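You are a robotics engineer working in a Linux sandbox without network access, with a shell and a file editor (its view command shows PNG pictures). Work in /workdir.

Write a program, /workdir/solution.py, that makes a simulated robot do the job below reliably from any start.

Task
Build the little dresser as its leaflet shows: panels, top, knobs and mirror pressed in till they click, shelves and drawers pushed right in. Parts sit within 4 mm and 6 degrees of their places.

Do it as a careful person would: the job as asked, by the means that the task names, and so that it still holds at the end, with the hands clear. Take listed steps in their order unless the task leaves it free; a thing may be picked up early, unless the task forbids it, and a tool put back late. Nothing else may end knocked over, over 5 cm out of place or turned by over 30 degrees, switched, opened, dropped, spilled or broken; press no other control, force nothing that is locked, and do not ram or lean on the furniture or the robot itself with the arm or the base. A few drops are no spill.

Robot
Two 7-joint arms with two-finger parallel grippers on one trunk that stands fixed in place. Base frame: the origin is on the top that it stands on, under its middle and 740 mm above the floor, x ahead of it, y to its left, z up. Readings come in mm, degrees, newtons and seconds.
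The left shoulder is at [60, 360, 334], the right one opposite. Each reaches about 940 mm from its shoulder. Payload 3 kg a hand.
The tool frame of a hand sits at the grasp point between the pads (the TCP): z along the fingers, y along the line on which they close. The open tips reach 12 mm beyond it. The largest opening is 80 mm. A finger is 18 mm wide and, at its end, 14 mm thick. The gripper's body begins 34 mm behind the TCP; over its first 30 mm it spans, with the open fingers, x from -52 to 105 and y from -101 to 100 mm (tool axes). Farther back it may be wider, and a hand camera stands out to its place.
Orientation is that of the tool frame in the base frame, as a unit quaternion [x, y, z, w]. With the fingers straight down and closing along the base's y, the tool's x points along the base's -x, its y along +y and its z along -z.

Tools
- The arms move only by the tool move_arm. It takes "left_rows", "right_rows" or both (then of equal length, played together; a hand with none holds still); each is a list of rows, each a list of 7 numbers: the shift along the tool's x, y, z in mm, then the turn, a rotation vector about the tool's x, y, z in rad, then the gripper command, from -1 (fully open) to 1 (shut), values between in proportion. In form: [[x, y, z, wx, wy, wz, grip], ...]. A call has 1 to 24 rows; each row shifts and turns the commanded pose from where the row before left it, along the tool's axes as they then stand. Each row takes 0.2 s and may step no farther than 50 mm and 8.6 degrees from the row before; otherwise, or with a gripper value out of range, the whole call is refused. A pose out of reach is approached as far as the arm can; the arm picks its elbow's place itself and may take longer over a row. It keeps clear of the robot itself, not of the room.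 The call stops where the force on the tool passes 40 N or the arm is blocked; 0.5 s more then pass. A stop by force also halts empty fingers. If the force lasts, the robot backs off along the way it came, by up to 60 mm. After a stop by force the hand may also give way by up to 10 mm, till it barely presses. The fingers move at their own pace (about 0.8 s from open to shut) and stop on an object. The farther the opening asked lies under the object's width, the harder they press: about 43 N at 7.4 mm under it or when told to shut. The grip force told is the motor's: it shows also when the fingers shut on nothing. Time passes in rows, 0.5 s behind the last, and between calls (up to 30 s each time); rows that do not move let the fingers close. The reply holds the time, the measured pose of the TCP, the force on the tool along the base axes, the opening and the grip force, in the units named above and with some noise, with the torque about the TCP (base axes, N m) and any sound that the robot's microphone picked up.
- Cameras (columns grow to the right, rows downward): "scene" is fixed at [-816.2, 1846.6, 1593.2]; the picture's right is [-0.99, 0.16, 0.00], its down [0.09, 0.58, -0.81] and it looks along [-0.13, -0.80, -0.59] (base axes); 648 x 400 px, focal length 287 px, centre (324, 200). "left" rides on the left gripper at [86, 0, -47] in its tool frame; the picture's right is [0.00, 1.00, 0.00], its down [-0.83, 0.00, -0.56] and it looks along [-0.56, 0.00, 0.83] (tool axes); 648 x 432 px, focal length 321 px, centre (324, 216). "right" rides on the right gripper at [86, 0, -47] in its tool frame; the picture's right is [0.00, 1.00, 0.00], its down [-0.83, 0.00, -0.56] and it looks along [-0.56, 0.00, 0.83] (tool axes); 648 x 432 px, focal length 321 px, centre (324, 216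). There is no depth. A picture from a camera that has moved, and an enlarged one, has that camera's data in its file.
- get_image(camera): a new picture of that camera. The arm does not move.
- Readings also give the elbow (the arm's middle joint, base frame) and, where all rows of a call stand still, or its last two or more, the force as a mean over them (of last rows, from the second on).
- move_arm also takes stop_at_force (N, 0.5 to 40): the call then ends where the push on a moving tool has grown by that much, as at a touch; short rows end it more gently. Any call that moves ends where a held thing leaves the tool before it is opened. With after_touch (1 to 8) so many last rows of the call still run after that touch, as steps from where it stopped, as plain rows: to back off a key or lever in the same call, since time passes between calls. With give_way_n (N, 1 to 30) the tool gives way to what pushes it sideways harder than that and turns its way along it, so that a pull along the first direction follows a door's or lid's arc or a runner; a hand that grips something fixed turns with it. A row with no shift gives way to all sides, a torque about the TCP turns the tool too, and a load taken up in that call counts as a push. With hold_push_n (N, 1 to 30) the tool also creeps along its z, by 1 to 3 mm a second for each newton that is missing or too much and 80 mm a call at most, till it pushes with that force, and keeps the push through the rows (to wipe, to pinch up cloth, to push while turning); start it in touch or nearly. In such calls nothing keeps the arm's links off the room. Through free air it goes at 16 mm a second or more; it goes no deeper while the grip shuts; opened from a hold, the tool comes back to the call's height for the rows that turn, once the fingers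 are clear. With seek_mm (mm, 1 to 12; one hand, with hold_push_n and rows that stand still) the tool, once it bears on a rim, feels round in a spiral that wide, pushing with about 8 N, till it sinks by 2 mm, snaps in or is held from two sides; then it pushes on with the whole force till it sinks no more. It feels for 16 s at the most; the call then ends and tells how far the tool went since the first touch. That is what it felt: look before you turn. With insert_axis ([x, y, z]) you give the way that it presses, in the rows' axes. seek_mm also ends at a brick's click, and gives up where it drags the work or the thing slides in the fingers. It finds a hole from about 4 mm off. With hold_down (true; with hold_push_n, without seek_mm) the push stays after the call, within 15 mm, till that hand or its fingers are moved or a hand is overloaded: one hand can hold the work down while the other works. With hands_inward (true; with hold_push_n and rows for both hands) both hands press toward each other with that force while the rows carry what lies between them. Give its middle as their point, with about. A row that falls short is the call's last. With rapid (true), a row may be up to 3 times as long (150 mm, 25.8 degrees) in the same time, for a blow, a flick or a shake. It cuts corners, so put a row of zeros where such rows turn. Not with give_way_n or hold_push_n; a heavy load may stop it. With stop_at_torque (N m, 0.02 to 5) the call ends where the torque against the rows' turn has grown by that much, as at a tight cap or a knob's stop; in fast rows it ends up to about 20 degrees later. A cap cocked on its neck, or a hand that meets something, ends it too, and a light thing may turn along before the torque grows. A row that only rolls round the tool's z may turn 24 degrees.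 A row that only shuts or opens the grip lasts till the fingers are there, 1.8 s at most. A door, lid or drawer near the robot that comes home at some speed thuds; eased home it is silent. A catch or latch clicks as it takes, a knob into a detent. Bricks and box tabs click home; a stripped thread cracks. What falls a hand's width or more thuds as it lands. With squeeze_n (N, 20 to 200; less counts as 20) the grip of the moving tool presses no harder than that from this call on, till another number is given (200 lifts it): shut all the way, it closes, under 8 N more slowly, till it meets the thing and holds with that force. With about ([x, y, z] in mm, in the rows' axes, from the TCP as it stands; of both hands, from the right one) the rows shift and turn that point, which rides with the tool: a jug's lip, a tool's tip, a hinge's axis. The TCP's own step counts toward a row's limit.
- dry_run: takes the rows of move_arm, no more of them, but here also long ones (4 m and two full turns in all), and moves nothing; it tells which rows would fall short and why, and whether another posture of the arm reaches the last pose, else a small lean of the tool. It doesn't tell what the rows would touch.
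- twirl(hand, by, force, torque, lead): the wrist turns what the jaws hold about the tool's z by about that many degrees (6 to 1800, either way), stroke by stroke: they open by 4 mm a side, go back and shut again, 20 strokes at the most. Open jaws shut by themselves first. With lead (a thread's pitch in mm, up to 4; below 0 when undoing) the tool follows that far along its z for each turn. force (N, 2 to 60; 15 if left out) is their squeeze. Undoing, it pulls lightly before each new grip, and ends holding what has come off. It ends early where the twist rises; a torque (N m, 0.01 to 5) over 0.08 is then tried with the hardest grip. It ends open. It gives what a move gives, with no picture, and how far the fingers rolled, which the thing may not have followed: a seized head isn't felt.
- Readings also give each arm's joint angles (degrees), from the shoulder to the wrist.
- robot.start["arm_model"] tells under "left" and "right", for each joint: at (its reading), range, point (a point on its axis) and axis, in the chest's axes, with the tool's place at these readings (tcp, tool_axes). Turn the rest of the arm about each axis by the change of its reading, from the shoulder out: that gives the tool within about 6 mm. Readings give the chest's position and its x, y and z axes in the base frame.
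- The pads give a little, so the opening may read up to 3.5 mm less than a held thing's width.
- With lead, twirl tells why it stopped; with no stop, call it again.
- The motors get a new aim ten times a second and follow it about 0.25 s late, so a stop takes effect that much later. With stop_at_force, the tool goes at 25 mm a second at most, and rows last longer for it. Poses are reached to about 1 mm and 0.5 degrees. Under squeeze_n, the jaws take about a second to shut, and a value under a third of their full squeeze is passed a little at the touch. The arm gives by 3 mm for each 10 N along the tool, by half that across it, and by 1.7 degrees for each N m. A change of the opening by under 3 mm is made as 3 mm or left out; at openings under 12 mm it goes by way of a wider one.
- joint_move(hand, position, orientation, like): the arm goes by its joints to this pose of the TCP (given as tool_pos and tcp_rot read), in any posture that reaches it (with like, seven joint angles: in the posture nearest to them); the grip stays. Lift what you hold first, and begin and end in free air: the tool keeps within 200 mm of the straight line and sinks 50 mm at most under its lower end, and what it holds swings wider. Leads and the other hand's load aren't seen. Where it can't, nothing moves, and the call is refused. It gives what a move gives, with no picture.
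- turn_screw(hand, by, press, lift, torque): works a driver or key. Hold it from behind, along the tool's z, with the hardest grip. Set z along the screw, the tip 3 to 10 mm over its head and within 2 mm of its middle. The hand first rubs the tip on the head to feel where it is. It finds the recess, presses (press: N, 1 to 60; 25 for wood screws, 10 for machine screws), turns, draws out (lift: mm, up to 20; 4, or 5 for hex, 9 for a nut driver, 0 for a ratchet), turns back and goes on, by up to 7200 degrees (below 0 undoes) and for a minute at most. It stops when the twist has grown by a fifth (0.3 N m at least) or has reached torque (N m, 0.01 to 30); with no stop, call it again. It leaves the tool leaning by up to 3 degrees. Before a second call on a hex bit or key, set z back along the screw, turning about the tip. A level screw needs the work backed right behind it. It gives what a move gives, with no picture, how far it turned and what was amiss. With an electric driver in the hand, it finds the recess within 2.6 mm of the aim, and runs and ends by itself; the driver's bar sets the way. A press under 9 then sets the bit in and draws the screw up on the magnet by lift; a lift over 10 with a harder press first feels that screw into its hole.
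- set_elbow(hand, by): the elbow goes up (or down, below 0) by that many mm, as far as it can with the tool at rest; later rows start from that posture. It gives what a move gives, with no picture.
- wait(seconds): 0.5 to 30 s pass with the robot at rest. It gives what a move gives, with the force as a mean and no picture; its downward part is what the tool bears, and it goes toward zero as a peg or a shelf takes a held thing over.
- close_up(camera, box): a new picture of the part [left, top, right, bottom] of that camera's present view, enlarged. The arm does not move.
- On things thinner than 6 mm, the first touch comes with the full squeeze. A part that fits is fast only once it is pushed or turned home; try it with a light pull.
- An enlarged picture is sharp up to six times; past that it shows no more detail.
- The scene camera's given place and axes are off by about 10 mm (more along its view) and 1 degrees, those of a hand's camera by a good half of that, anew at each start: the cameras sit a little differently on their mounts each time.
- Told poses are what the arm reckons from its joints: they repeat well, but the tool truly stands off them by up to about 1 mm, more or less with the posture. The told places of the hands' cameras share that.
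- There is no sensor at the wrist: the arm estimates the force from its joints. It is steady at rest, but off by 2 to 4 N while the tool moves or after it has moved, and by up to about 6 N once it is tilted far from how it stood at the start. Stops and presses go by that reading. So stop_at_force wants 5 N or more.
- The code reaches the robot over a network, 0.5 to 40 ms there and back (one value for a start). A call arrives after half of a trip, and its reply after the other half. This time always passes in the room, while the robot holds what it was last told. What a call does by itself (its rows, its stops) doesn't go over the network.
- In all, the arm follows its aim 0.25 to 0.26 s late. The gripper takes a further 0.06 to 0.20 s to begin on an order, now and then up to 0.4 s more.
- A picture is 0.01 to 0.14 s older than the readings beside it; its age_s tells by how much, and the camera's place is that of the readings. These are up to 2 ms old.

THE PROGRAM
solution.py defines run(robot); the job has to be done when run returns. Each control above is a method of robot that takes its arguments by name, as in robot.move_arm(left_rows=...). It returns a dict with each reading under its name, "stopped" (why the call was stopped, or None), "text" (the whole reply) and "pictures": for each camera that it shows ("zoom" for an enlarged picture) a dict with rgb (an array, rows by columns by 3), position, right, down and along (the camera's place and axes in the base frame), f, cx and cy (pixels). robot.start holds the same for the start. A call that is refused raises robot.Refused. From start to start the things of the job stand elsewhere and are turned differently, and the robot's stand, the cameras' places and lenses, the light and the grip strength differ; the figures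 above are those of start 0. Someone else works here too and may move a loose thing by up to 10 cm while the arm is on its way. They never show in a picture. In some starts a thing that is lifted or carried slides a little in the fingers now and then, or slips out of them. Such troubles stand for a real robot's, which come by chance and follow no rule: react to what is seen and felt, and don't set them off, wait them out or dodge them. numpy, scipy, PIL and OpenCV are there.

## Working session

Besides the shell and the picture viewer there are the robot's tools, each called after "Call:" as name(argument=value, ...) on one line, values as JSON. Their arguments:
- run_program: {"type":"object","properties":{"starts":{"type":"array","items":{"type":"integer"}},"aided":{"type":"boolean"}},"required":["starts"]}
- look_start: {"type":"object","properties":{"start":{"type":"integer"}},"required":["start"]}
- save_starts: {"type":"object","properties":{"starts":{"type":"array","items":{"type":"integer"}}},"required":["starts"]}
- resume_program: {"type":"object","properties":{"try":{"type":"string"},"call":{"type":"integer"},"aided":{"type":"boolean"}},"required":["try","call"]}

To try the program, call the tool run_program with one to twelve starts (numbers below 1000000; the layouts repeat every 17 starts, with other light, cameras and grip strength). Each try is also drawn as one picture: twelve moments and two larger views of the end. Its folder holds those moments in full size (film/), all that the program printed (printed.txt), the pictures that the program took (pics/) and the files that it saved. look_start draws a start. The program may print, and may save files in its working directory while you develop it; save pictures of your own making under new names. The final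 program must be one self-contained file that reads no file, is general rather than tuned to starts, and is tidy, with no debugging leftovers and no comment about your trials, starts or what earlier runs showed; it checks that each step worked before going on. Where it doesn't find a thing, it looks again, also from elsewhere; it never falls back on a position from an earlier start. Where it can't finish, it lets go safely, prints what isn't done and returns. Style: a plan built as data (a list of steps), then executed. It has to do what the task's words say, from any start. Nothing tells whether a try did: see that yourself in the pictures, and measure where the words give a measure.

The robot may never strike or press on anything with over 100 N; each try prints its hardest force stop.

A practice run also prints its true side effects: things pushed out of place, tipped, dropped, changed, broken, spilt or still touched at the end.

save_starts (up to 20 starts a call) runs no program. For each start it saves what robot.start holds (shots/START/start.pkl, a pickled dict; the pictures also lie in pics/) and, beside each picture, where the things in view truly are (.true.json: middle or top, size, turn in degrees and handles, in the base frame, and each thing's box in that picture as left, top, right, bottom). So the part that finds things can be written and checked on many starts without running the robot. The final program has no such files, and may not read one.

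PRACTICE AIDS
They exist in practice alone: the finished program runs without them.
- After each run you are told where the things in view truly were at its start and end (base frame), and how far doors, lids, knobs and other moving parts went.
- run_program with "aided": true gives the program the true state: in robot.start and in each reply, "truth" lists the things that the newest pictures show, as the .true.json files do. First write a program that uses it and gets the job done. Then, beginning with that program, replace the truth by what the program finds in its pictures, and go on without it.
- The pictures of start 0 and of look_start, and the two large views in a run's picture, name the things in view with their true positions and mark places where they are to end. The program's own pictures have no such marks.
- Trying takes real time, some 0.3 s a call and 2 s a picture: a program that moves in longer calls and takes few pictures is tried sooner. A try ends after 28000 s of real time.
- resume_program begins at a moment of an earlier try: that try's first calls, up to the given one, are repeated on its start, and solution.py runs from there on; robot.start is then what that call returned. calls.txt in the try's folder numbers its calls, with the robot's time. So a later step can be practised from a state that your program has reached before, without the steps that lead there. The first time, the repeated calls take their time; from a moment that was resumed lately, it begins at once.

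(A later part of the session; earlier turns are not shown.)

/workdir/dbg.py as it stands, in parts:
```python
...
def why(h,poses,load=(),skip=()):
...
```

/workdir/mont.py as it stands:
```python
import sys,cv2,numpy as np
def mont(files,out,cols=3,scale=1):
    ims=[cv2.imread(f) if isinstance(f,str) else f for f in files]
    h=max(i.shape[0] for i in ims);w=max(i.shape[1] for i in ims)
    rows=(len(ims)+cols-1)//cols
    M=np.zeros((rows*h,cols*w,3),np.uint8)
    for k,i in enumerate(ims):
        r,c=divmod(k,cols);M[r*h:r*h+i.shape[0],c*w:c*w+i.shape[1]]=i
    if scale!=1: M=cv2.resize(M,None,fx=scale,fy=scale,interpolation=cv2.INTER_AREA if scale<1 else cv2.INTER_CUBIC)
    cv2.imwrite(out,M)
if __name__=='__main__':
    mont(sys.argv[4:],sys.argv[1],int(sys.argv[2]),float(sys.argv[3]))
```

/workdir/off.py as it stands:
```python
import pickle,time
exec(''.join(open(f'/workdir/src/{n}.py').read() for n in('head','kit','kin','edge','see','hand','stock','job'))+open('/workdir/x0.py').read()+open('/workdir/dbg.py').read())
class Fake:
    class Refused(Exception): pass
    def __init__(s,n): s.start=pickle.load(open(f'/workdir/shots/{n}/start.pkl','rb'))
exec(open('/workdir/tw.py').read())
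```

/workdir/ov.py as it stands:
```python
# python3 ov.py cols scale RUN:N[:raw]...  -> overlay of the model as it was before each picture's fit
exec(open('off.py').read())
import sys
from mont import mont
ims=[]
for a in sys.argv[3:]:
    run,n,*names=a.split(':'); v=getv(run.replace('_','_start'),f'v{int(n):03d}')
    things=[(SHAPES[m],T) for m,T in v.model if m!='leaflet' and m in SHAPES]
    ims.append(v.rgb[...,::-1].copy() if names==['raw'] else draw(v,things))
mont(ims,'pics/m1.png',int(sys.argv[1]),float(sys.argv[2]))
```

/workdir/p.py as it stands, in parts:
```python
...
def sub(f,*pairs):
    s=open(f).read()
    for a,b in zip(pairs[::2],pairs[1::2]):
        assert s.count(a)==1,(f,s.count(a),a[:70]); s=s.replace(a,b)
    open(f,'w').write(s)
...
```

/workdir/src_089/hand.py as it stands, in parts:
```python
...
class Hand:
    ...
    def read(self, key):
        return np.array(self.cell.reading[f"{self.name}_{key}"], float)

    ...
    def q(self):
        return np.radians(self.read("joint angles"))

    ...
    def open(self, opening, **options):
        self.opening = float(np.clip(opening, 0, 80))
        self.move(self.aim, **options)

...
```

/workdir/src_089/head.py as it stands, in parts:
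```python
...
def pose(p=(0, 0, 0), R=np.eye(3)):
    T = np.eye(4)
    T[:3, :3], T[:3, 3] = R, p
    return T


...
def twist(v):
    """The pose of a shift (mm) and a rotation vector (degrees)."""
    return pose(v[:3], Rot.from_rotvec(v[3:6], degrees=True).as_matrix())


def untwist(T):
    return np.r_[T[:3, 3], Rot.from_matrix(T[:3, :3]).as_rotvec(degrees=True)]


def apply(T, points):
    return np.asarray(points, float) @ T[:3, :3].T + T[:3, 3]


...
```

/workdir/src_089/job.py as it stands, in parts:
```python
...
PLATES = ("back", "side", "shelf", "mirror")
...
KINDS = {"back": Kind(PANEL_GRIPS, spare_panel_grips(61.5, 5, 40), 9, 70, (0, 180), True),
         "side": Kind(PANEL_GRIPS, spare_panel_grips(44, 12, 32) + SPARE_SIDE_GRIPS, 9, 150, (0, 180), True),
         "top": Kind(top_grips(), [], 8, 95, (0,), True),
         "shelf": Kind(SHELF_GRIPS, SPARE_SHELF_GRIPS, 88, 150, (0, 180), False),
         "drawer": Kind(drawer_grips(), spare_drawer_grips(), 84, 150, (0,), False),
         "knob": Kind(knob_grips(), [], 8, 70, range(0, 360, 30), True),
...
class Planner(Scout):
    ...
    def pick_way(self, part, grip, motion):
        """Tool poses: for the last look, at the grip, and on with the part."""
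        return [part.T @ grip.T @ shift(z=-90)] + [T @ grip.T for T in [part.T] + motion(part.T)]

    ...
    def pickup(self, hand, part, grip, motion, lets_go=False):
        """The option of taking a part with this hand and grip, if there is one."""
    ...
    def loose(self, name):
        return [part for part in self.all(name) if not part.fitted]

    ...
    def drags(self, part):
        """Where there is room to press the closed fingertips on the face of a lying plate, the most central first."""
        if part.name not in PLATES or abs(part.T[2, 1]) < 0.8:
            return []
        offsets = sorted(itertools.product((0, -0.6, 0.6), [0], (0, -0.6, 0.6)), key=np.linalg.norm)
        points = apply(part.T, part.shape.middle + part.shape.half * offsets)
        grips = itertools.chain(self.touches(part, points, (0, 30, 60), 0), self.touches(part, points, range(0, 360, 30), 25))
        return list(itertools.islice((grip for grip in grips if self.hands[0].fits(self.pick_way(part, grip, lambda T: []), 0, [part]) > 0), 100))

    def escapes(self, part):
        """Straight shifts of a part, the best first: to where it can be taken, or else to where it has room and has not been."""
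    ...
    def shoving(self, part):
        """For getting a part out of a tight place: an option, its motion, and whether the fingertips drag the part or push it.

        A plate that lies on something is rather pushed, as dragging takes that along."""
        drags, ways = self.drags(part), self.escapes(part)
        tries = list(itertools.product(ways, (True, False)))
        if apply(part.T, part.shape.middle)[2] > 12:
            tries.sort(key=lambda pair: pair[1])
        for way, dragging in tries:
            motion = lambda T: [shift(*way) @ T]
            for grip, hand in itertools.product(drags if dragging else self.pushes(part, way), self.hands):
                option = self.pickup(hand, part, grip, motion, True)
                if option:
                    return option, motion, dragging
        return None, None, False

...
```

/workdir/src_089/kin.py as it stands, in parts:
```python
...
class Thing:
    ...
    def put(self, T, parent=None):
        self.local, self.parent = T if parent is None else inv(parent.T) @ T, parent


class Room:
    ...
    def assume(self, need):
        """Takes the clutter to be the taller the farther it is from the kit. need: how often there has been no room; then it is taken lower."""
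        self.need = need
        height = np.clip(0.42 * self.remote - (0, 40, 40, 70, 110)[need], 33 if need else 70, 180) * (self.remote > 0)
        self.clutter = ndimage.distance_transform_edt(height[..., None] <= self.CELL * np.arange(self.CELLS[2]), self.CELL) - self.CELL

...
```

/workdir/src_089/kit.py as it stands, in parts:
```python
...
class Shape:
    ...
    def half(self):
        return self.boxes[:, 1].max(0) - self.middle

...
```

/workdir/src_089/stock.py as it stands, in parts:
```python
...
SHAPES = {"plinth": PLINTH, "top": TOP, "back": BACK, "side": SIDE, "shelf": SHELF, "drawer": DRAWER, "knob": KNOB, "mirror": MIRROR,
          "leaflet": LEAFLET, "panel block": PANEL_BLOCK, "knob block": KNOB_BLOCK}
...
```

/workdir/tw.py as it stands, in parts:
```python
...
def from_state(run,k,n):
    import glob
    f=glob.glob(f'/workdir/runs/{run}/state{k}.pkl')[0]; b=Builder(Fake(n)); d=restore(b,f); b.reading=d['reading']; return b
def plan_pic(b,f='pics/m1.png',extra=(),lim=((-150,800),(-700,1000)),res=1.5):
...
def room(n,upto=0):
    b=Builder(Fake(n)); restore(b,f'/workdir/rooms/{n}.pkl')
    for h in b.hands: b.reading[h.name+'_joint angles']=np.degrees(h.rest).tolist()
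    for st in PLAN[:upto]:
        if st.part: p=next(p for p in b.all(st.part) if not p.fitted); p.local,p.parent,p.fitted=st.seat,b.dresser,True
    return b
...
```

```bash
cd /workdir && sed -n 1,100p src/job.py; sed -n 526,660p src/job.py; sed -n 868,892p src/job.py
```

```text
# ---------------------------------------------------------------- how the parts are held

# T: the tool in the part's frame. short: how far from home the fingers have to let go of the part; None if it cannot be seated so.
Grip = namedtuple("Grip", "T width opening cost short")
# spare: more grips, for a part that has been dropped. entry: how far it goes into its seat. clear: from how high it is brought in.
Kind = namedtuple("Kind", "grips spare entry clear turns clicks")
# seat: the pose in the dresser, for a place in it. check: what else has to hold there. tumbles: the part will not stay as it is put.
Spot = namedtuple("Spot", "T seat cost check tumbles", defaults=(None, 0.0, lambda: True, False))
Option = namedtuple("Option", "cost hand grip postures spot")


def pinches(at, closings, leans, width, opening, cost=0.0, short=None, rest=HERE):
    """Grips from the +z of the frame rest, either way round. They close along its y turned by closings, and lean about that line."""
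    return [Grip(inv(rest) @ shift(*at) @ turn("z", closing) @ turn("y", lean) @ DOWN @ turn("z", flip), width, opening, cost + abs(lean) / 15, short)
            for closing in closings for lean in leans for flip in (0, 180)]


def boss_grips():
    """The top is seated only with the camera behind it, from where that sees the dresser."""
    return [grip._replace(short=0 if grip.T[1, 0] > 0 and grip.T[2, 0] < 0.6 else None) for grip in pinches((0, 24, 28), [90], LEANS, 46, 62)]


def top_grips():
    rims = [((x, y, 25), 0) for x in (0, -40, 40) for y in (-52.5, 52.5) if x or y < 0] + [((x, 0, 25), 90) for x in (-66.5, 66.5)]
    return boss_grips() + [grip for at, closing in rims for grip in pinches(at, [closing], [0], 3, 14, 4)]


def drawer_grips():
    """By the front, to seat a drawer that stands on its back; by a side wall, aslant, to stand it so; by any wall, to move it."""
    grips = [grip for x in (0, -25, 25) for grip in pinches((x, 18.5, -5), [0], [0], 37, 52, abs(x) / 10, 20.5)]
    for x in (-50, 50):
        for z, lean in ((-34, 45), (-44, 45), (-40, 38), (-32, 52)):
            grips += pinches((x, 28, z), [90], [lean], 3, 18, abs(lean - 45) / 15 - lean / 15)
        for y in (0, -18, 25):
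            grips += pinches((x, y, 27), [90], (0, -15, 15), 3, 16, 1 + abs(y) / 20, rest=LYING_DRAWER)
    for x, (y, width) in itertools.product((0, -25, 25), ((42.8, 3), (-42, 5))):
        grips += pinches((x, y, 28), [0], (0, -15, 15), width, 17, 1.5 + abs(x) / 20, rest=LYING_DRAWER)
    return grips


def knob_grips():
    """Along its axis or aslant, to seat a knob; from any side, to get a lying one out of a tight place."""
    grips = pinches((0, 0, 14.2), (0, 90, 45, 135), [0], 16, 28, short=0)
    for lean, z in ((45, 13.3), (52, 13), (60, 12.3)):
        grips += pinches((0, 7.9, z), [90], [lean], 16, 26, -2, 3)
    grips += pinches((0, 8.2, -1), [90], [135], 16, 26, -6)
    for closing, lean, aside in itertools.product(range(0, 180, 15), (0, -20, 20), (0, -5, 5)):
        square = closing % 90 == 0
        at = apply(turn("z", closing), (aside, 0, 14.5 + abs(lean) / 8))
        grips += pinches(at, [closing], [lean], 19, 27 if closing == 90 else 32, 1 + abs(aside) / 4 + (closing != 90) + 2 * (not square), rest=LYING_KNOB)
    return grips


def edge_grips(z, height, width, opening, slope=0):
    """Across the edges of a plate that lies on either face, with the fingertips just off the table. height: of the plate's middle at the grip."""
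    rests = [shift(z=height) @ turn("x", sign * (90 + slope)) @ shift(z=-z) for sign in (1, -1)]
    return [grip for rest in rests for grip in pinches((0, 0, 12.8), [90], [0], width, opening, 2 + slope / 20, 2.5, rest)]


def face_grips(places, thickness, short):
    """By the faces of a plate that leans somewhere: places are x, z and the leans from there, for one of its halves."""
    return [grip for x, z, leans in places for sign in (-1, 1)
            for grip in pinches((sign * x, 0, z), [0], np.multiply(sign, leans), thickness, thickness + 15, 3, short)]


def spare_panel_grips(half, thick, head):
    places = [(half - 7, 112, (0, 35, 60)), (half - 8, 105, (75, 100)), (half - 8, 62, (60, 90, 120)), (half - 8, 21, (90, 120)), (12, -9, (150, 180))]
    sloping = [grip for slope in (8, 14, 20, 27) for grip in edge_grips(133.5, 2.5 - slope / 10, head, head + 12, slope)]
    return edge_grips(132.7, thick / 2, head, head + 12) + sloping + face_grips(places, 5, 2.5)


def spare_drawer_grips():
    """By an end of the front, whichever way up the drawer lies; by a side wall, where it stands on its front."""
    ends = [(67.5, 7, 45), (67.5, 18.5, 45), (64.5, 18.5, 0), (67.5, 30, -45), (67.5, 18.5, -45)]
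    grips = [Grip(shift(sign * x, y, -2.5) @ turn("z", -sign * (90 + lean)) @ turn("x", -90) @ DOWN @ turn("z", flip), 5, 16, 6, 30)
             for x, y, lean in ends for sign in (-1, 1) for flip in (0, 180)]
    return grips + [grip for x in (-50, 50) for grip in pinches((x, 28, -55), [90], [135], 3, 18)]


PLATES = ("back", "side", "shelf", "mirror")
LEANS = (0, -15, 15, -30, 30, -42, 42)
PANEL_GRIPS = pinches((0, 0, 104), [0], [0], 5, 18, short=0) + pinches((0, 0, 116), [0], LEANS, 5, 18, 0.7, 0)
SHELF_GRIPS = [grip for x, z in ((0, 76), (0, 82), (-30, 82), (30, 82)) for grip in pinches((x, 0, z), [0], LEANS, 4, 16, abs(x) / 15 + z / 8 - 9.5, 0)]
MIRROR_GRIPS = [grip for x, z in ((0, 62), (0, 72), (-16, 67), (16, 67))
                for grip in pinches((x, 0, z), [0], LEANS + (-55, 55), 6, 18, abs(x) / 4 + z / 14 - 4.4, 0)]
SPARE_SIDE_GRIPS = [grip for a in (90, -90) for z, depth, closing, width, cost in ((62, 15.2, 0, 53, 8), (-11.8, 7, 90, 70, 12))
                    for grip in pinches((0, 0, depth), [closing], [0], width, width + 10, cost, rest=turn("x", a) @ shift(z=-z))]
SPARE_SHELF_GRIPS = face_grips([(46, 78, (30, 50, 70)), (50, 60, (50, 75))], 4, 45) + face_grips([(46, 70, (90,)), (46, 44, (60, 90))], 4, None)
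SPARE_MIRROR_GRIPS = edge_grips(70, 3, 74, 80) + face_grips([(22, 52, (60, 85, 110)), (18, 32, (110, 140)), (0, 2, (170,))], 6, 2.5)
BLOCK_GRIPS = [grip for y in (0, -25, 25, -50, 50) for grip in pinches((0, y, 17), [90], LEANS[:3], 40, 50, abs(y) / 25)]
TIP_GRIPS = [Grip(shift(0, 23, 169) @ turn("x", lean) @ DOWN @ turn("z", -90), 46, 58, 0, None) for lean in (48, 40)]
KINDS = {"back": Kind(PANEL_GRIPS, spare_panel_grips(61.5, 5, 40), 9, 70, (0, 180), True),
         "side": Kind(PANEL_GRIPS, spare_panel_grips(44, 12, 32) + SPARE_SIDE_GRIPS, 9, 150, (0, 180), True),
         "top": Kind(top_grips(), [], 8, 95, (0,), True),
         "shelf": Kind(SHELF_GRIPS, SPARE_SHELF_GRIPS, 88, 150, (0, 180), False),
         "drawer": Kind(drawer_grips(), spare_drawer_grips(), 84, 150, (0,), False),
         "knob": Kind(knob_grips(), [], 8, 70, range(0, 360, 30), True),
         "mirror": Kind(MIRROR_GRIPS, SPARE_MIRROR_GRIPS, 12, 80, (0, 180), True),
class Builder(Planner):
    """Carries the steps out."""

    # -- taking and setting down

    def grasp(self, option, part, motion):
        """Looks at a part once more and grips it, in a posture from which it can be moved as motion says."""
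        hand, grip = option.hand, option.grip
        hand.enter(self.pick_way(part, grip, motion), option.postures)
        hand.open(grip.opening)
        view = hand.look(self.room.corners(part), 20)
        self.measure(part.root, [view])
        if part.root is not part and not self.adjust(part, view, (0.7, 0.4, 0.3, 0.4, 0.3, 0.3)):
            raise Missing(part)
        T = part.T
        self.failures.append((part, grip.T))
        hand.glide(T @ grip.T @ shift(z=-28), step=15, stop_at_force=15)
        hand.settle(T @ grip.T @ shift(z=-28))
        if not hand.move(hand.aim @ shift(z=28), step=5, stop_at_force=10):
            if apart(hand.T, T @ grip.T) > 2.5:
                raise Trouble(f"something keeps the fingers from the {part.name}")
            hand.move(hand.aim @ shift(z=-0.5))
        hand.open(0)
        log("grip", part.name, hand.name, hand.width, untwist(inv(T @ grip.T) @ hand.T))
        if not abs(hand.width - grip.width) < 5.5 or hand.width < 1.2:
            self.let_go(hand, grip.opening)
            raise Trouble(f"the {part.name} is not between the fingers")
        off = untwist(inv(T @ grip.T) @ hand.T) * (1, 0, 1, 0, 1, 0)
        part.local, part.parent, self.grips[hand] = inv(grip.T @ twist(off)), hand, grip
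        self.origin = T[:2, 3]
        self.failures.clear()

    def check_hold(self, hand):
        part = hand.held
        if hand.width < max(1.2, self.grips[hand].width - 8):
            log("LOST", part.name, hand.width, self.sounds[-2:])
            part.put(part.T)
            raise Missing(part, self.origin, (self.origin + part.T[:2, 3]) / 2)

    def regard(self, hand, view=None, limit=6):
        """Corrects how the part lies in the fingers. Tells whether that is as before, within limit mm and degrees.

        Edge-on, a panel shows little of that and other plates nothing; nor does the dresser as it is tipped. A knob that cannot be made out is no longer fit to be seated so."""
        self.check_hold(hand)
        part, before, grip = hand.held, hand.held.local, self.grips[hand]
        narrow = edge_on(part, grip)
        covered = part.shape.round and hidden((hand.T @ hand.camera)[:3, 3], apply(part.T, part.shape.points), self.around(part)).mean() > 0.2
        if narrow and part.name in ("shelf", "mirror") or part.name == "knob" and grip.short is None or covered or self.tilting:
            return True
        shape, others = self.room.whole(part), self.around(part) * (not part.shape.round)

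        def fits(view, tries):
            return [Fit(shape, hand.T @ slip @ before, [view], (slide, 0.3, slide * (slide > 2 or not shape.round), 0.4, swing, 0.4),
                        others, inv(before) @ turn("y", -61)) for slip, slide, swing in tries]
        kept, slid = fits(view or hand.look(self.room.corners(part), 20), [(HERE, 0.4, 0.3) if narrow else (HERE, 1.5, 1.5), (HERE, 6, 4)])
        fit = slid if slid.weight > kept.weight + (0.08 if narrow or shape.round else 0.02) else kept
        if fit.score < 0.58 and not shape.round:
            slips = sagging(hand.T) + [turn("y", a) for a in range(-80, 81, 10)]
            fit = max([fit, *fits(hand.look(), [(slip, 7, 4) for slip in slips])], key=lambda other: other.weight + 0.08 * (other is fit))
        log("in hand", part.name, fit.score, untwist(inv(hand.T) @ fit.T @ inv(before)))
        if shape.round and fit.score < 0.52:
            self.grips[hand] = grip._replace(short=None)
            return False
        if fit.score > 0.45:
            part.put(fit.T, hand)
        return np.abs(untwist(part.local @ inv(before))).max() < limit

    def verify_hold(self, hand, view=None, limit=6):
        if not self.regard(hand, view, limit):
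            raise Trouble(f"the {hand.held.name} has slid in the fingers")

    def let_go(self, hand, opening):
        hand.aim = hand.T
        hand.open(opening)
        hand.glide(hand.aim @ shift(z=-25), step=10)
        hand.glide(hand.aim @ shift(z=-45))

    def set_down(self, hand, part, spot, height=30):
        hand.glide(shift(z=height) @ spot.T @ inv(part.local), stop_at_force=12)
        self.verify_hold(hand, limit=6 if height > 12 else 18)
        hand.settle(shift(z=12) @ spot.T @ inv(part.local), part.local)
        hand.move(shift(z=-12.5) @ hand.aim, step=3, stop_at_force=10)
        self.check_hold(hand)
        log("set down", untwist(inv(spot.T) @ part.T))
        if part.T[2, 3] - spot.T[2, 3] > (12 if spot.tumbles or part.name == "knob" else 3):
            raise Trouble(f"the {part.name} does not come down on the table")
        part.put(shift(*(part.T - spot.T)[:2, 3]) @ spot.T)
        self.let_go(hand, max(45 * spot.tumbles, self.grips[hand].opening))
        if spot.tumbles:
            self.visited.append(spot.T)
            raise Missing(part)
        view = hand.look(self.room.corners(part), 20)
        if part.name == "knob":
            fit = self.knob_at(apply(part.T, (0, 0, 6.5)), view, self.around(part))
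            log("knob now", fit.score, untwist(inv(part.T) @ fit.T))
            if fit.score < 0.55:
                raise Missing(part)
            part.put(fit.T)
        self.measure(part, [view])

    # -- parts that the jaws cannot take as they lie

    def drag(self, hand, way):
        """Presses the fingertips on what lies under the first pose of way, and takes that along through the others."""
        hand.glide(way[0] @ shift(z=-12), stop_at_force=12)
        hand.move(way[0] @ shift(z=12), step=2, stop_at_force=8)
        touch = inv(way[0]) @ hand.T
        hand.move(*[T @ touch for T in way[1:]], step=10, angle=6, hold_push_n=10)
        log("dragged", untwist(touch), untwist(inv(way[-1]) @ hand.T), hand.read("ft_force"))
        hand.aim = hand.T

    def shove(self, part):
        """Moves a part aside with the fingertips, and sees where that and what it lay against have gone. Tells whether there was a way."""
        option, motion, dragging = self.shoving(part)
        if not option:
            return False
        hand, way = option.hand, self.pick_way(part, option.grip, motion)
        log("shove", part.name, dragging, untwist(way[1]), (way[2] - way[1])[:3, 3])
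        hand.open(0)
        hand.enter(way, option.postures)
        if dragging:
            self.drag(hand, way[1:])
        elif hand.move(way[1] @ shift(z=-30)) and hand.move(way[1], step=5, stop_at_force=10):
            hand.move(way[2], step=5, stop_at_force=10)
        self.visited.append(footing(part))
        part.put(motion(part.T)[-1])
        hand.move(hand.aim @ shift(z=-105))
        self.find_again(part)
        for block in self.all("panel block") + self.all("knob block"):
            if apart(block.T, self.visited[-1]) < 2 * block.shape.half.max():
                self.measure(block, [self.overlook(block.T[:2, 3]).look(self.room.corners(block), 40)])
        return True

    def shunt(self, part):
        """Slides the lying dresser away from a part. Tells whether there was a way."""
        self.adjust(part, hand.look(self.room.corners(part)), (1.5, 1.5, 0, 0.3, 0.3, 0.5))

    def carry(self, option, part):
        hand, self.latest = option.hand, part
        log("carry", part.name, hand.name, option.cost, untwist(option.grip.T), option.spot.seat is None and untwist(option.spot.T))
        pick, motion = self.skimming(option, part)
        if pick:
            self.grasp(pick, part, motion)
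            hand.move(*[T @ inv(part.local) for T in motion(part.T)], step=20, stop_at_force=20)
            self.check_hold(hand)
            if apart(part.T, option.spot.T) < 25:
                return self.set_down(hand, part, option.spot, 12)
        elif hand.held is not part:
            lift = self.lift(part)
            self.grasp(option, part, lift)
            hand.glide(*lift(hand.aim))
            self.check_hold(hand)
        way = self.place_way(part, option.grip._replace(T=inv(part.local)), option.spot)
        hand.enter(way, hand.postures(way, self.room.riders(hand)))
        self.check_hold(hand)
        if option.spot.seat is None:
            self.set_down(hand, part, option.spot)
        else:
            self.insert(hand, part, option.spot)
```

```bash
cd /workdir && sed -n 783,869p src/job.py; sed -n 195,319p src/stock.py; grep -n "visited" src/*.py | cut -c1-110
```

```text
        return True

    def feel_in(self, hand, part, spot, seek):
        """Lowers a part into its seat, and presses it home or as far as the fingers can go. Tells whether it went."""
        kind, short, heard = KINDS[part.name], self.grips[hand].short, len(self.sounds)
        height = lambda: (part.T - self.lead(part, spot, 0))[2, 3]
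        descend = lambda to, step, force: hand.move(shift(z=to - height()) @ hand.aim, step=step, stop_at_force=force)
        self.tare = hand.read("ft_force")[2]
        descend(max(kind.entry - 6, short), 2, 8)
        log("entered", height(), hand.read("ft_force"))
        if height() > kind.entry - 3 and seek and not self.clicked(heard):
            hand.move(hand.aim, hand.aim, hold_push_n=10, seek_mm=4, insert_axis=(-hand.aim[2, :3]).tolist())
            hand.aim = hand.T
            log("seek", height(), self.reading["stopped"])
        if height() < kind.entry - 3:
            for force in (8, 16):
                if height() > short + 4 and descend(short + 3, 5, force):
                    break
            if short:
                descend(short, 2, 10)
            elif height() < 5 and not self.clicked(heard):
                self.press(hand, 31 if kind.clicks else 9, hand.T[2, 3] - height() - 6)
                if kind.clicks and not self.clicked(heard) and height() < 3:
                    self.right_itself(hand)
                    self.press(hand, 31, hand.T[2, 3] - height() - 6)
        self.check_hold(hand)
        log("in", height(), self.sounds[heard:])
        part.fitted = self.clicked(heard) if kind.clicks else not short and height() < 4
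        if part.fitted or short and height() < min(short + 4, kind.entry - 3):
            part.put(self.lead(part, spot, 0 if part.fitted else max(height(), 0)), self.dresser)
        return part.parent is self.dresser

    def insert(self, hand, part, spot):
        """Puts a held part into its seat and lets go."""
        sees, views = self.shows(hand, self.dresser), []
        if sees:
            views.append(hand.look(self.room.corners(self.dresser)))
            self.measure(self.dresser, views)
        self.verify_hold(hand)
        for attempt in range(4):
            aside = not sees or attempt >= (1 if part.name in PLATES else 2)
            if self.line_up(hand, part, spot, [] if attempt else views, aside) and self.feel_in(hand, part, spot, attempt or part.name == "knob"):
                return self.let_go(hand, self.grips[hand].opening)
            hand.glide(shift(z=(self.lead(part, spot, KINDS[part.name].entry + 22) - part.T)[2, 3]) @ hand.T, step=5)
        self.grips[hand] = self.grips[hand]._replace(short=None) if part.name == "knob" else self.grips[hand]
        raise Trouble(f"the {part.name} does not go in")

    def ease_in(self, hand, tool):
        """Where the front of a drawer has caught on the edge above it: draws it off that with the fingertips, and pushes on to tool."""
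        for aside in (-2, -2.5, 5):
            self.press(hand, 5, tool[2, 3] - 1, relax=False)
            hand.move(shift(*aside * self.dresser.T[:3, 2]) @ hand.aim, step=1)
            if hand.move(shift(z=tool[2, 3] - hand.aim[2, 3]) @ hand.aim, step=2, stop_at_force=8):
                return

    def push_home(self, part, seat):
        """Presses a part that is in its seat with the closed fingertips."""
        kind, option, dresser = KINDS[part.name], self.push_option(part), self.dresser
        hand, way = option.hand, self.pick_way(part, option.grip, lambda T: [])
        hand.open(0)
        hand.enter(way, option.postures)
        view = hand.look(self.room.corners(dresser))
        proud = (part.T - dresser.T @ seat)[2, 3]
        if not kind.clicks:
            self.adjust(part, view, (2, 2.5, 5, 0.5, 0.5, 0.5), [shift(z=-sunk) @ part.T for sunk in np.arange(0, proud + 5, 10)])
        self.measure(dresser, [view])
        if not self.adjust(part, view, (1.5, 1.5, 1, 0.5, 0.5, 0.5)) or not self.is_seated(part, seat):
            part.put(part.T)
            raise Missing(part)
        home = shift(z=(dresser.T @ seat - part.T)[2, 3]) @ part.T
        tool = shift(z=-2) @ home @ option.grip.T
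        hand.glide(shift(z=20) @ part.T @ option.grip.T)
        self.tare, heard = hand.read("ft_force")[2], len(self.sounds)
        hand.move(tool, step=3, stop_at_force=8)
        if not self.clicked(heard) and (hand.T - tool)[2, 3] < 6:
            self.press(hand, 31 if kind.clicks else 7, tool[2, 3] - 5)
        if not kind.clicks and (hand.T - tool)[2, 3] > 2:
            self.ease_in(hand, tool)
        above = (hand.T - tool)[2, 3]
        log("pushed", above, self.sounds[heard:])
        part.fitted = self.clicked(heard) or abs(above) < (0.8 if kind.clicks else 2)
        hand.glide(way[0])
        if not part.fitted:
            raise Trouble(f"the {part.name} is not home")
        part.put(home, dresser)
        self.adjust(part, hand.look(self.room.corners(part)), (1.5, 1.5, 0, 0.3, 0.3, 0.5))

        """What may hide a thing."""
        return [(shape, T) for shape, T in self.room.bodies([thing])[2:] if apart(T, thing.T) < 350]

    def face_drawer(self, drawer):
        """Tells a drawer's front from its back, in an enlarged picture."""
        corners = self.room.corners(drawer)
        shown = lambda hand: hand.lens.inside(hand.lens.project(corners, hand.T @ hand.camera), (20, 20)).all() and hand.T[2, 3] < 450 \
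            and hand.lens.project(corners, hand.T @ hand.camera)[:, 1].max() < 290
        hand = next(filter(shown, self.hands), None) or self.overlook(corners.mean(0)[:2])
        drawer.put(settled(DRAWER, level(drawer.T @ inv(LYING_DRAWER)), LYING_DRAWER, (0, 90, 180, 270), [hand.look(corners)], self.around(drawer)).T)

    def sweep(self, *places):
        """Hands that look down, one after the other, on these places and then all round the first."""
        ring = [places[0] + aside for aside in ((30, -110), (-60, 110), (30, 220), (-120, -60), (-60, -240))]
        for place in [*places, *ring]:
            try:
                yield self.overlook(np.clip(place, (170, -450), (520, 850))), place
            except Cramped:
                continue

    def find_knob(self, block):
        """A knob that is not yet known, in or near its block: its pose, and the block if it stands in that."""
        known, others = self.all("knob"), self.room.bodies()[2:]
        for hand, place in self.sweep(block.T[:2, 3] + (-40, 0)):
            view = hand.look(np.array([(*place, 0)]), 190)
            hiding = [(thing.shape, thing.T) for thing in self.all("leaflet") + self.all("mirror") + known]
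            size = 16 * view.f / view.T[2, 3]
            gold = cv2.GaussianBlur((colours(view)["gold"] * ~silhouettes(view, hiding + view.blinds, 3)).astype(np.float32), (0, 0), 0.35 * size)
            peaks = np.argwhere((gold == ndimage.maximum_filter(gold, int(1.6 * size))) & (gold > 0.12))
            peaks = [k[::-1] for k in sorted(peaks, key=lambda k: -gold[tuple(k)])[:8]]
            for pixel in sorted(peaks, key=lambda pixel: np.linalg.norm(view.meets(pixel, 8) - block.T[:3, 3])):
                holes = [hole for hole in KNOB_HOLES if np.linalg.norm(view.project(apply(block.T @ hole, (0, 0, 8))) - pixel) < 0.6 * size]
                point = view.meets(pixel, 25 if holes else 8)
                fit = self.knob_at(point, hand.look(point[None], 22), others, *[block.T @ hole for hole in holes])
                log("knob?", point, len(holes), fit.score, fit.T[2, :3])
                if fit.score > 0.42 and all(apart(fit.T, knob.T) > 10 for knob in known):
                    return (inv(block.T) @ fit.T, block) if holes else (fit.T, None)
        raise Trouble("a knob is nowhere to be seen")

    def knob_at(self, point, view, others, hole=None):
        """The best fit of a knob in a hole of its block, or with its head at a point on the table."""
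        if hole is not None:
            return Fit(KNOB, hole, [view], (2, 2, 0, 0, 0, 0), others)
        rest = LYING_KNOB @ shift(z=-2.5)
        first = settled(KNOB, shift(*point[:2]), rest, range(0, 360, 30), [view], others, 3, 12)
        lying = max(first, settled(KNOB, level(first.T @ inv(rest)), rest, range(0, 360, 30), [view], others, 1.5, 12), key=lambda fit: fit.score)
        upturned = settled(KNOB, shift(*point[:2]), shift(z=14) @ DOWN, [0], [view], others, 2.5, 0)
        return upturned if upturned.score > lying.score + 0.1 else lying

    def measure(self, thing, views, doubt=3.0):
        """Corrects the place of a thing that rests on the table, with all that is fitted to it."""
        before, pivot = thing.T, inv(thing.T) @ shift(*self.room.corners(thing).mean(0))
        least, swing = 0.42 if "knob" in thing.name or thing is self.dresser and thing.T[2, 2] < 0.5 else 0.5, 3 if thing.name == "knob" else 0.6
        search = lambda doubt: Fit(self.room.whole(thing), before, views, (doubt, doubt, 0.3, 0.1, 0.1, swing * doubt), self.around(thing), pivot)
        fit = search(doubt)
        if fit.score < 0.6:
            fit = max(fit, search(9), key=lambda other: other.score + 0.06 * (other is fit and fit.score > least))
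        log("measure", thing.name, fit.score, fit.offset * fit.spread)
        if fit.score < least:
            raise Missing(thing)
        thing.put(fit.T)
        if apart(before @ pivot, fit.T @ pivot) > 9:
            raise Trouble(f"the {thing.name} has shifted")

    def shows(self, hand, thing):
        """Whether a hand's camera looks down on enough of a thing, past what the hand holds, to measure it."""
        eye, shape = hand.T @ hand.camera, self.room.whole(thing)
        points = apply(thing.T, shape.points)
        seen = hand.lens.inside(hand.lens.project(points, eye)) & ~hidden(eye[:3, 3], points, [(shape, thing.T), *self.around(thing)])
        log("shows", thing.name, seen.sum())
        return hand.T[2, 2] < -0.45 and seen.sum() > 60

    def adjust(self, part, view, spread, starts=()):
        """Corrects how a part sits in its block or in the dresser, as it was or as one of starts has it. Tells whether it is there."""
        fit = max((Fit(part.shape, T, [view], spread, self.around(part)) for T in starts or [part.T]), key=lambda fit: fit.weight)
        log("adjust", part.name, fit.score, fit.offset * fit.spread)
        if fit.score > 0.42:
            part.put(fit.T, part.parent)
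        return fit.score > 0.42

    def alike(self, thing):
        """For each colour of a thing and what is fitted to it, the other bodies that may show that."""
        names = {name for part in self.room.things[2:] if part.rides_on(thing) for name in COLOURS[part.name].split()}
        known = [other for other in self.room.things[2:] if not other.rides_on(thing)]
        columns = [(COLUMN, shift(*hand.arm.points[0, :2])) for hand in self.hands]
        return {name: columns + [(other.shape, other.T) for other in known if name in ("grey", *COLOURS[other.name].split())] for name in names}

    def berths(self, thing):
        """(pose, thing) for the empty places in the blocks and in the dresser into which a thing may have fallen."""
        places = [(T, self.all("panel block")[0]) for name, T in BLOCK_SLOTS if name == thing.name]
        places += [(T, self.all("knob block")[0]) for T in KNOB_HOLES if thing.name == "knob"]
        places += [(step.seat, self.dresser) for step in PLAN if step.part == thing.name]
        return [(base.T @ T, base) for T, base in places if all(other is thing or apart(base.T @ T, other.T) > 12 for other in self.all(thing.name))]

    def find_again(self, thing, *places):
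        """Looks for a thing that has been moved or dropped, where it was last and at these places."""
        shape, alike, others, tried = self.room.whole(thing), self.alike(thing), self.room.bodies([thing])[2:], []
        for hand, place in self.sweep(self.room.corners(thing).mean(0)[:2], *places):
            hand.open(hand.opening if hand.held else 80)
            view = hand.look(np.array([(*place, 0)]), 150 + 2 * shape.half.max())
            lines = patches(view, alike, others, shape.half.max(), self.room.is_clutter, place)
            for line in [line for line in lines if all(np.linalg.norm(line[0] - point) > shape.half.max() / 2 for point in tried)][:2]:
                tried.append(line[0])
                hints = [T for T, _ in self.berths(thing) + [(bedded(shape, thing.T, 30, 500), None)] if apart(T, shift(*line[0])) < 150]
                if thing.name == "knob":
                    hints.append(self.knob_at(view.meets(view.project(line[0]), 8), hand.look(line[:1], 22), others).T)
                if thing.name.endswith("block"):
                    hints.append(self.block_on(Chart([view], line[0, :2] - 250, line[0, :2] + 250, 3.0, others), thing).T)
                fit = locate(shape, [view] + self.look_round(line, np.linalg.norm(shape.half) + 15), alike, others, line, hints)
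                log("again", thing.name, line[0], len(fit.views), fit.score, fit.proof, untwist(fit.T))
                if fit.score > 0.5 and fit.proof > 20:
                    upended = thing.name == "shelf" and fit.T[2, 2] < 0
                    T = bedded(shape, fit.T @ UPENDED_SHELF if upended else fit.T)
                    blocks = [base for berth, base in self.berths(thing) if apart(berth, T) < 4 and T[2, 2] > 0.99 and base is not self.dresser]
                    thing.astray = not blocks
                    return thing.put(T, *blocks)
        raise Cramped(f"the {thing.name} is nowhere to be seen")

    def look_round(self, points, border):
        """Enlarged pictures of the points, from three sides if the arms get there."""
        views, target = [], points.mean(0)
        for bearing in (0, 110, -110):
            hand = next((hand for hand in self.nearest(target[:2]) if hand.watch(target, np.add(bearing, (0, -30, 30)), [68])), None)
            views += [hand.look(points, border)] if hand else []
        return views
src/job.py:161:        self.grips, self.failures, self.homes, self.visited, self.latest, self.origin = {}, [],
src/job.py:303:                + 10 * futile + sum(3 * (away(T) < 80) for T in self.visited)
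src/job.py:439:            if spare.min() > min(spare[0], 0) - 8 and spare[-1] > min(spare[0], 3) and all(apar
src/job.py:474:        effort = lambda place: apart(place, footing(part)) + 100 * sum(apart(place, T) < 25 for
src/job.py:615:            self.visited.append(spot.T)
src/job.py:650:        self.visited.append(footing(part))
src/job.py:655:            if apart(block.T, self.visited[-1]) < 2 * block.shape.half.max():
src/job.py:703:        self.visited.append(place)
```

```bash
cd /workdir && python3 ov.py 3 0.7 090_130:60 090_130:61:raw 090_130:64:raw 090_129:83:raw 090_129:84:raw 090_129:86:raw
```

```text
(no output)
```

View /workdir/pics/m1.png

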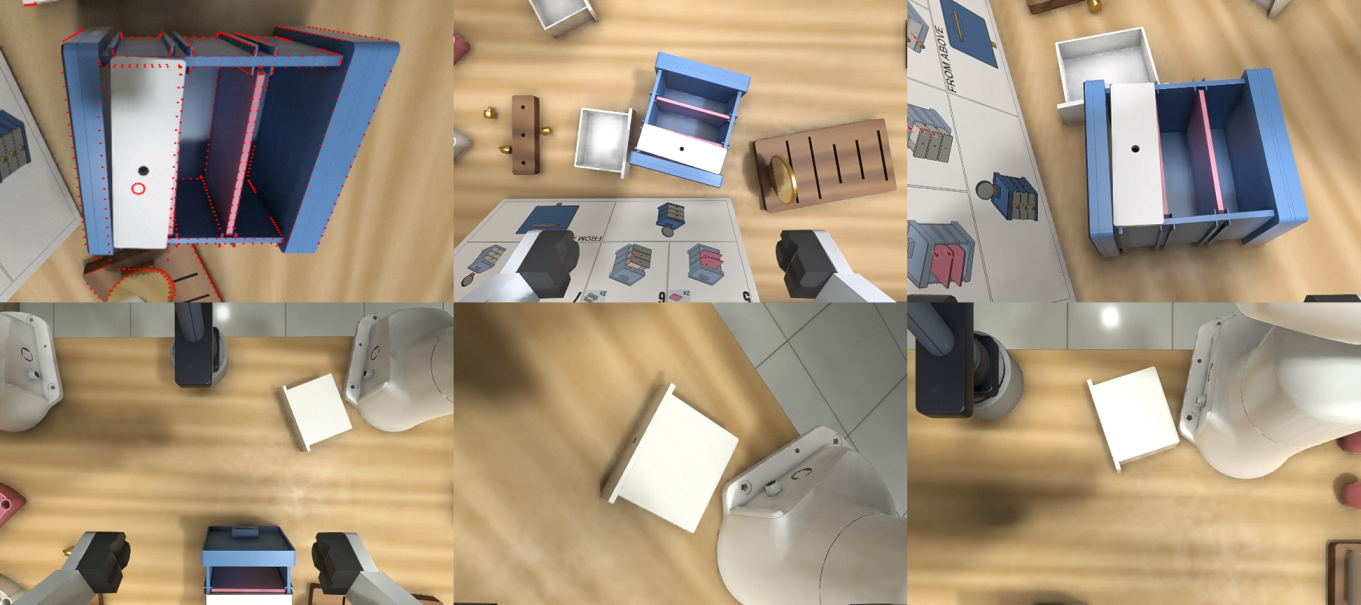

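```bash
cd /workdir && python3 - <<'E'
from p import *
sub('src/job.py','''        """Where there is room to press the closed fingertips on the face of a lying plate, the most central first."""
        if part.name not in PLATES or abs(part.T[2, 1]) < 0.8:
            return []
        offsets = sorted(itertools.product((0, -0.6, 0.6), [0], (0, -0.6, 0.6)), key=np.linalg.norm)
''','''        """Where there is room to press the closed fingertips on a part that lies flat, the most central first."""
        thin = part.shape.half.argmin()
        if part.shape.round or abs(part.T[2, thin]) < 0.8:
            return []
        offsets = sorted(itertools.product(*[[0] if axis == thin else (0, -0.6, 0.6) for axis in range(3)]), key=np.linalg.norm)
''','''        A plate that lies on something is rather pushed''','''        A part that lies on something is rather pushed''',
'''        if apply(part.T, part.shape.middle)[2] > 12:
''','''        if apply(part.T, part.shape.middle)[2] > part.shape.half.min() + 8:
''')
E
cat > t23.py <<'E'
exec(open('off.py').read())
print([(n,SHAPES[n].half.round(1)) for n in KINDS])
b=from_state('090_start129',12,129%17); b.room.assume(2)
part=[p for p in b.loose('drawer')][0]
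print(untwist(part.T).round(1))
for T in (twist(np.array([111.9,166.1,36.9,-21.9,113.4,-117.6])),part.T):
    part.put(T); b.visited=[]
    t=time.time(); print(len(b.drags(part)),[w.round() for w in b.escapes(part)[:6]],time.time()-t)
    t=time.time(); o,m,d=b.shoving(part); print(o and (o.hand.name,untwist(part.T@o.grip.T).round(),(m(part.T)[0]-part.T)[:3,3].round(),d),time.time()-t)
plan_pic(b)
E
python3 t23.py; sed -n 1,148p src/edge.py | grep -n "class Fit" -A62
```

```text
Still running in the background as job /tmp/bash_jobs.1000/3ba66ffd6031 (pid 18947).
```

```bash
cat /tmp/bash_jobs.1000/3ba66ffd6031/stdout /tmp/bash_jobs.1000/3ba66ffd6031/stderr; ps aux | grep t23 | head -3
```

```text
agent    19109  0.0  0.0   4320  2680 ?        S    09:53   0:00 grep t23
```

```bash
kill -- -$(cat /tmp/bash_jobs.1000/3ba66ffd6031/pid); cd /workdir && cat > t23.py <<'E'
exec(open('off.py').read())
b=from_state('090_start129',12,129%17); b.room.assume(2)
part=[p for p in b.loose('drawer')][0]
print(untwist(part.T).round(1),[h.q.round(2) for h in b.hands],flush=True)
T=pose(R=Rot.from_rotvec(np.radians([-21.9,113.4,-117.6])).as_matrix()); T[:3,3]=[111.9,166.1,36.9]
for T in (T,part.T):
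    part.put(T); b.visited=[]
    t=time.time(); g=b.drags(part); print(len(g),time.time()-t,flush=True)
    for h in b.hands:
        t=time.time(); ok=[x for x in g[::4] if b.pickup(h,part,x,lambda T:[])]; print(h.name,len(ok),time.time()-t,flush=True)
    for x in g[:2]:
        why(b.hands[1],b.pick_way(part,x,lambda T:[]))
plan_pic(b)
E
timeout 200 python3 t23.py; sed -n 1,148p src/edge.py | grep -n "class Fit" -A62; sed -n 128,198p src/hand.py
```

```text
[  66.2  162.9   37.   -19.4  117.1 -117.1] [array([ 0.01, -0.87,  0.  ,  1.61, -0.01,  1.92, -0.53]), array([1.15, 0.22, 0.07, 1.93, 0.77, 1.13, 1.81])]
100 0.5390827655792236
left 0 0.7261786460876465
right 0 1.4051380157470703
right [30, 30, 30, 30]
   room [45. 45. 45. 45. 45. 45. 45. 45.] own [ -59.64  -59.64 -101.31 -101.26  -97.53 -104.9   -96.69 -101.18] noload [ -59.64  -59.64 -101.31 -101.26  -97.53 -104.9   -96.69 -101.18]
right [40, 40, 39, 38]
   room [45. 45. 45. 45. 45. 45. 45. 45.] own [ -48.25  -48.25  -48.25 -111.24  -97.27 -101.25  -97.35 -100.72] noload [ -48.25  -48.25  -48.25 -111.24  -97.27 -101.25  -97.35 -100.72]
100 0.5728378295898438
left 0 0.7350108623504639
right 0 1.3658299446105957
right [23, 22, 22, 22]
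   room [45. 45. 45. 45. 45. 45. 45. 45.] own [ -57.03  -57.03 -110.11 -114.55 -107.46  -71.87  -67.46  -74.24] noload [ -57.03  -57.03 -110.11 -114.55 -107.46  -71.87  -67.46  -74.24]
right [36, 36, 36, 36]
   room [45. 45. 45. 45. 45. 45. 45. 45.] own [ -60.74  -60.74  -60.74  -60.74  -60.74  -60.74 -113.46 -110.48] noload [ -60.74  -60.74  -60.74  -60.74  -60.74  -60.74 -113.46 -110.48]
70:class Fit:
71-    """The pose near T at which a shape's edges lie on those of the views.
72-
73-    spread gives the doubt about T along and about the axes of pivot, a frame on the shape (mm, degrees; 0 is certain).
74-    score is the share of the visible edges that were found, weight the same but less where those are few,
75-    and proof how many were found beyond what chance gives."""
76-
77-    def __init__(self, shape, T, views, spread, others=(), pivot=np.eye(4)):
78-        self.shape, self.T, self.views, self.others, self.pivot = shape, T, views, list(others), pivot
79-        self.spread = np.array(spread, float)
80-        self.score, self.weight, self.proof, self.matches = 0.0, 0.0, 0.0, []
81-        self.offset = np.zeros(6)
82-        if self.search():
83-            for width in (2.5, 1.5, 1.0, 0.7):
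84-                self.refine(width)
85-
86-    def advance(self, step):
87-        self.offset = self.offset + step
88-        self.T = self.T @ self.pivot @ twist(step * self.spread) @ inv(self.pivot)
89-
90-    def search(self):
91-        """Cross-entropy search for the twist that brings most edge points onto edges."""
92-        lines = [(view, *outline(self.shape, self.T, view, self.others, self.pivot)[1:]) for view in self.views]
93-        lines = [line for line in lines if len(line[1])]
94-        if sum(len(line[1]) for line in lines) < 12:
95-            return False
96-        J = np.vstack([line[3] for line in lines]) * self.spread
97-        reach = int(np.clip(2.5 * np.percentile(np.linalg.norm(J, axis=1), 90), 4, 90))
98-        peaks = np.vstack([view.edges(pixels, normals, reach)[0] for view, pixels, normals, _ in lines]).astype(np.float32)
99-        rng = np.random.default_rng(0)
100-        tries, step = rng.normal(size=(3000, 6)), 0.5
101-        for _ in range(7):
102-            blur = max(0.7, 0.12 * step * reach)
103-            field = np.max([np.roll(peaks, k, 1) * np.exp(-k * k / 8 / blur ** 2) for k in range(-int(4 * blur), int(4 * blur) + 1)], 0)
104-            column = np.clip(np.rint(2 * (tries @ J.T + reach)).astype(int), 0, 4 * reach)
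105-            gain = field[np.arange(len(J)), column].mean(1) - 0.004 * (tries ** 2 * (self.spread > 0)).sum(1)
106-            best = tries[np.argsort(-gain)[:25]]
107-            tries = np.vstack([best, np.repeat(best, 30, 0) + step * rng.normal(size=(750, 6)) * rng.uniform(0, 1, (750, 6))])
108-            step *= 0.6
109-        self.advance(best[0])
110-        return True
111-
112-    def refine(self, width):
113-        """A robust least squares step to the nearest edges."""
114-        self.matches, rows = [], []
115-        for view in self.views:
116-            seen, pixels, normals, J = outline(self.shape, self.T, view, self.others, self.pivot)
117-            if len(seen):
118-                strength, at = view.edges(pixels, normals, 5)
119-                merit = strength * np.exp(-0.5 * (at / (1.5 * width)) ** 2)
120-                k = np.arange(len(seen)), merit.argmax(1)
121-                self.matches.append((view, self.shape.points[seen], pixels + at[k][:, None] * normals, normals, merit[k]))
122-                rows.append(np.c_[J * self.spread, at[k], merit[k]])
123-        if not rows:
124-            return
125-        rows = np.vstack(rows)
126-        J, gap, merit, step = rows[:, :6], rows[:, 6], rows[:, 7], np.zeros(6)
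127-        for _ in range(4):
128-            w = 0.5 * merit / (1 + ((gap - J @ step) / width) ** 2)
129-            H = J.T @ (J * w[:, None]) + np.eye(6)
130-            step = np.linalg.solve(H, J.T @ (w * gap) - self.offset)
131-        self.advance(step)
132-        self.score, self.weight, self.proof = merit.mean(), merit.sum() / (len(merit) + 15), (merit - 0.45).sum()
                break
            self.move(self.aim @ tip @ twist(error) @ inv(tip), step=6)

    def open(self, opening, **options):
        self.opening = float(np.clip(opening, 0, 80))
        self.move(self.aim, **options)

    # -- clearance

    def body(self, q, load):
        """The balls round the arm, from the upper arm out, and those round the hand and its load."""
        T, *links = self.arm.links(q)
        return *links, placed(T, ROUGH_BALLS), placed(T, load)

    def elbow_room(self, q, load, neighbour):
        """For postures q, the least gap between the arm's own parts, and to the balls neighbour."""
        upper, lower, wrist, hand, load = self.body(q, load)
        end = np.concatenate([wrist, hand, load], 1)
        arm, fixed = np.concatenate([upper[:, 2:], lower, wrist, hand], 1), np.vstack([MAST, self.other.arm.column])
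        gaps = [ball_gap(np.concatenate([wrist, hand], 1), self.arm.column), ball_gap(end, upper), ball_gap(lower, self.arm.column) + 15,
                ball_gap(np.concatenate([hand[:, :-3], load], 1), lower) + 10, ball_gap(arm, fixed) - 12,
                ball_gap(load, np.vstack([fixed, self.arm.column])) + 20, ball_gap(np.concatenate([arm, load], 1), neighbour) - 30]
        return np.min(gaps, 0)

    def neighbour(self, q=None):
        """The balls round the other arm and its load, in a posture or else parked."""
        other = self.other
        balls = other.body((other.rest if q is None else q)[None], skin_balls(self.room.riders(other), 40, 15))
        return np.concatenate(balls, 1)[0]

    def fits(self, poses, opening, near=(), load=(), skip=(), margin=2.0):
        """What the hand and its load have to spare along the poses: they may come right up to the things near, and keep margin from others."""
        poses, margin = trace(poses, 12, 5), margin - (0, 0.7, 1.4, 3.5, 7.5)[self.room.need]
        balls = placed(poses, np.vstack([HAND_BALLS, finger_balls(opening)]))
        far = self.room.bodies([self, *near, *skip])
        close = [(t.shape, t.T) for t in self.room.things if any(t.rides_on(n) for n in near) and not any(t.rides_on(s) for s in skip)]
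        spare = min(self.room.gap(balls, far, lift=margin + 1).min() - margin, self.room.gap(balls, close, False).min() + 0.5)
        if len(load) and spare > 0:
            spare = min(spare, self.room.gap(placed(poses, skin_balls(load, 15)), far, lift=60).min() - margin / 2)
        return spare

    def follow(self, ways, seeds, load=(), skip=(), beside=None):
        """For ways (n, k, 4, 4): which of them the arm can follow from which first postures, and at what cost."""
        arm, which = self.arm, np.repeat(np.arange(len(ways)), seeds)
        q = self.rng.uniform(arm.lo, arm.hi, (len(which), 7))
        q[:, 0] = np.arctan2(*(ways[which, -1, :2, 3] - arm.points[0, :2]).T[::-1]) * arm.axes[0, 2] + self.rng.uniform(-1.3, 1.3, len(q))
        q[0] = self.q
        q, good = arm.solve(ways[which, -1], q, 28, 0.3)
        kept = np.flatnonzero(good)[np.unique(np.c_[which, np.rint(q / 0.2)][good], axis=0, return_index=True)[1]]
        which, way = which[kept], q[kept, None]
        for k in range(ways.shape[1])[-2::-1]:
            if len(which):
                q, good = arm.solve(ways[which, k], way[:, 0], 6)
                good &= (np.abs(q - way[:, 0]).max(1) < 0.6) & (arm.slack(q) > 4)
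                which, way = which[good], np.concatenate([q[:, None], way], 1)[good]
        if not len(which):
            return []
        bodies, load, neighbour = self.room.bodies([self, *skip]), skin_balls(load, 40, 10), self.neighbour(beside)
        margin = 10 if self.room.need < 2 else 3
        spare = [np.minimum(self.room.gap(np.concatenate(arm.links(q)[2:], 1), bodies) - 8, self.elbow_room(q, load, neighbour) - margin)
                 for q in np.array_split(way.reshape(-1, 7), 1 + way.size // 3000)]
        spare, slack, first = np.concatenate(spare).reshape(len(way), -1).min(1), arm.slack(way).min(1), way[:, 0]
        cost = 20 / (spare.clip(0, 30) + 8) + 20 / slack.clip(1, 30) + 0.15 * np.abs(first - self.q).sum(1) + 0.3 * np.abs(first[:, 2])
        return [(which[k], cost[k], first[k]) for k in np.argsort(cost) if spare[k] > 0 and slack[k] > 4]

    def postures(self, poses, load=(), skip=(), beside=None):
        """(cost, posture) for those postures at the first pose from which the arm can follow the others, best first."""
        if any(apart(T, poses[0]) < 50 and np.linalg.norm(untwist(inv(T) @ poses[0])[3:]) < 25 for T in self.barred):
            return []
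        return [(cost, q) for _, cost, q in self.follow(np.array([trace(poses, 40, 10)]), 48 if self.room.need < 2 else 160, load, skip, beside)]
```

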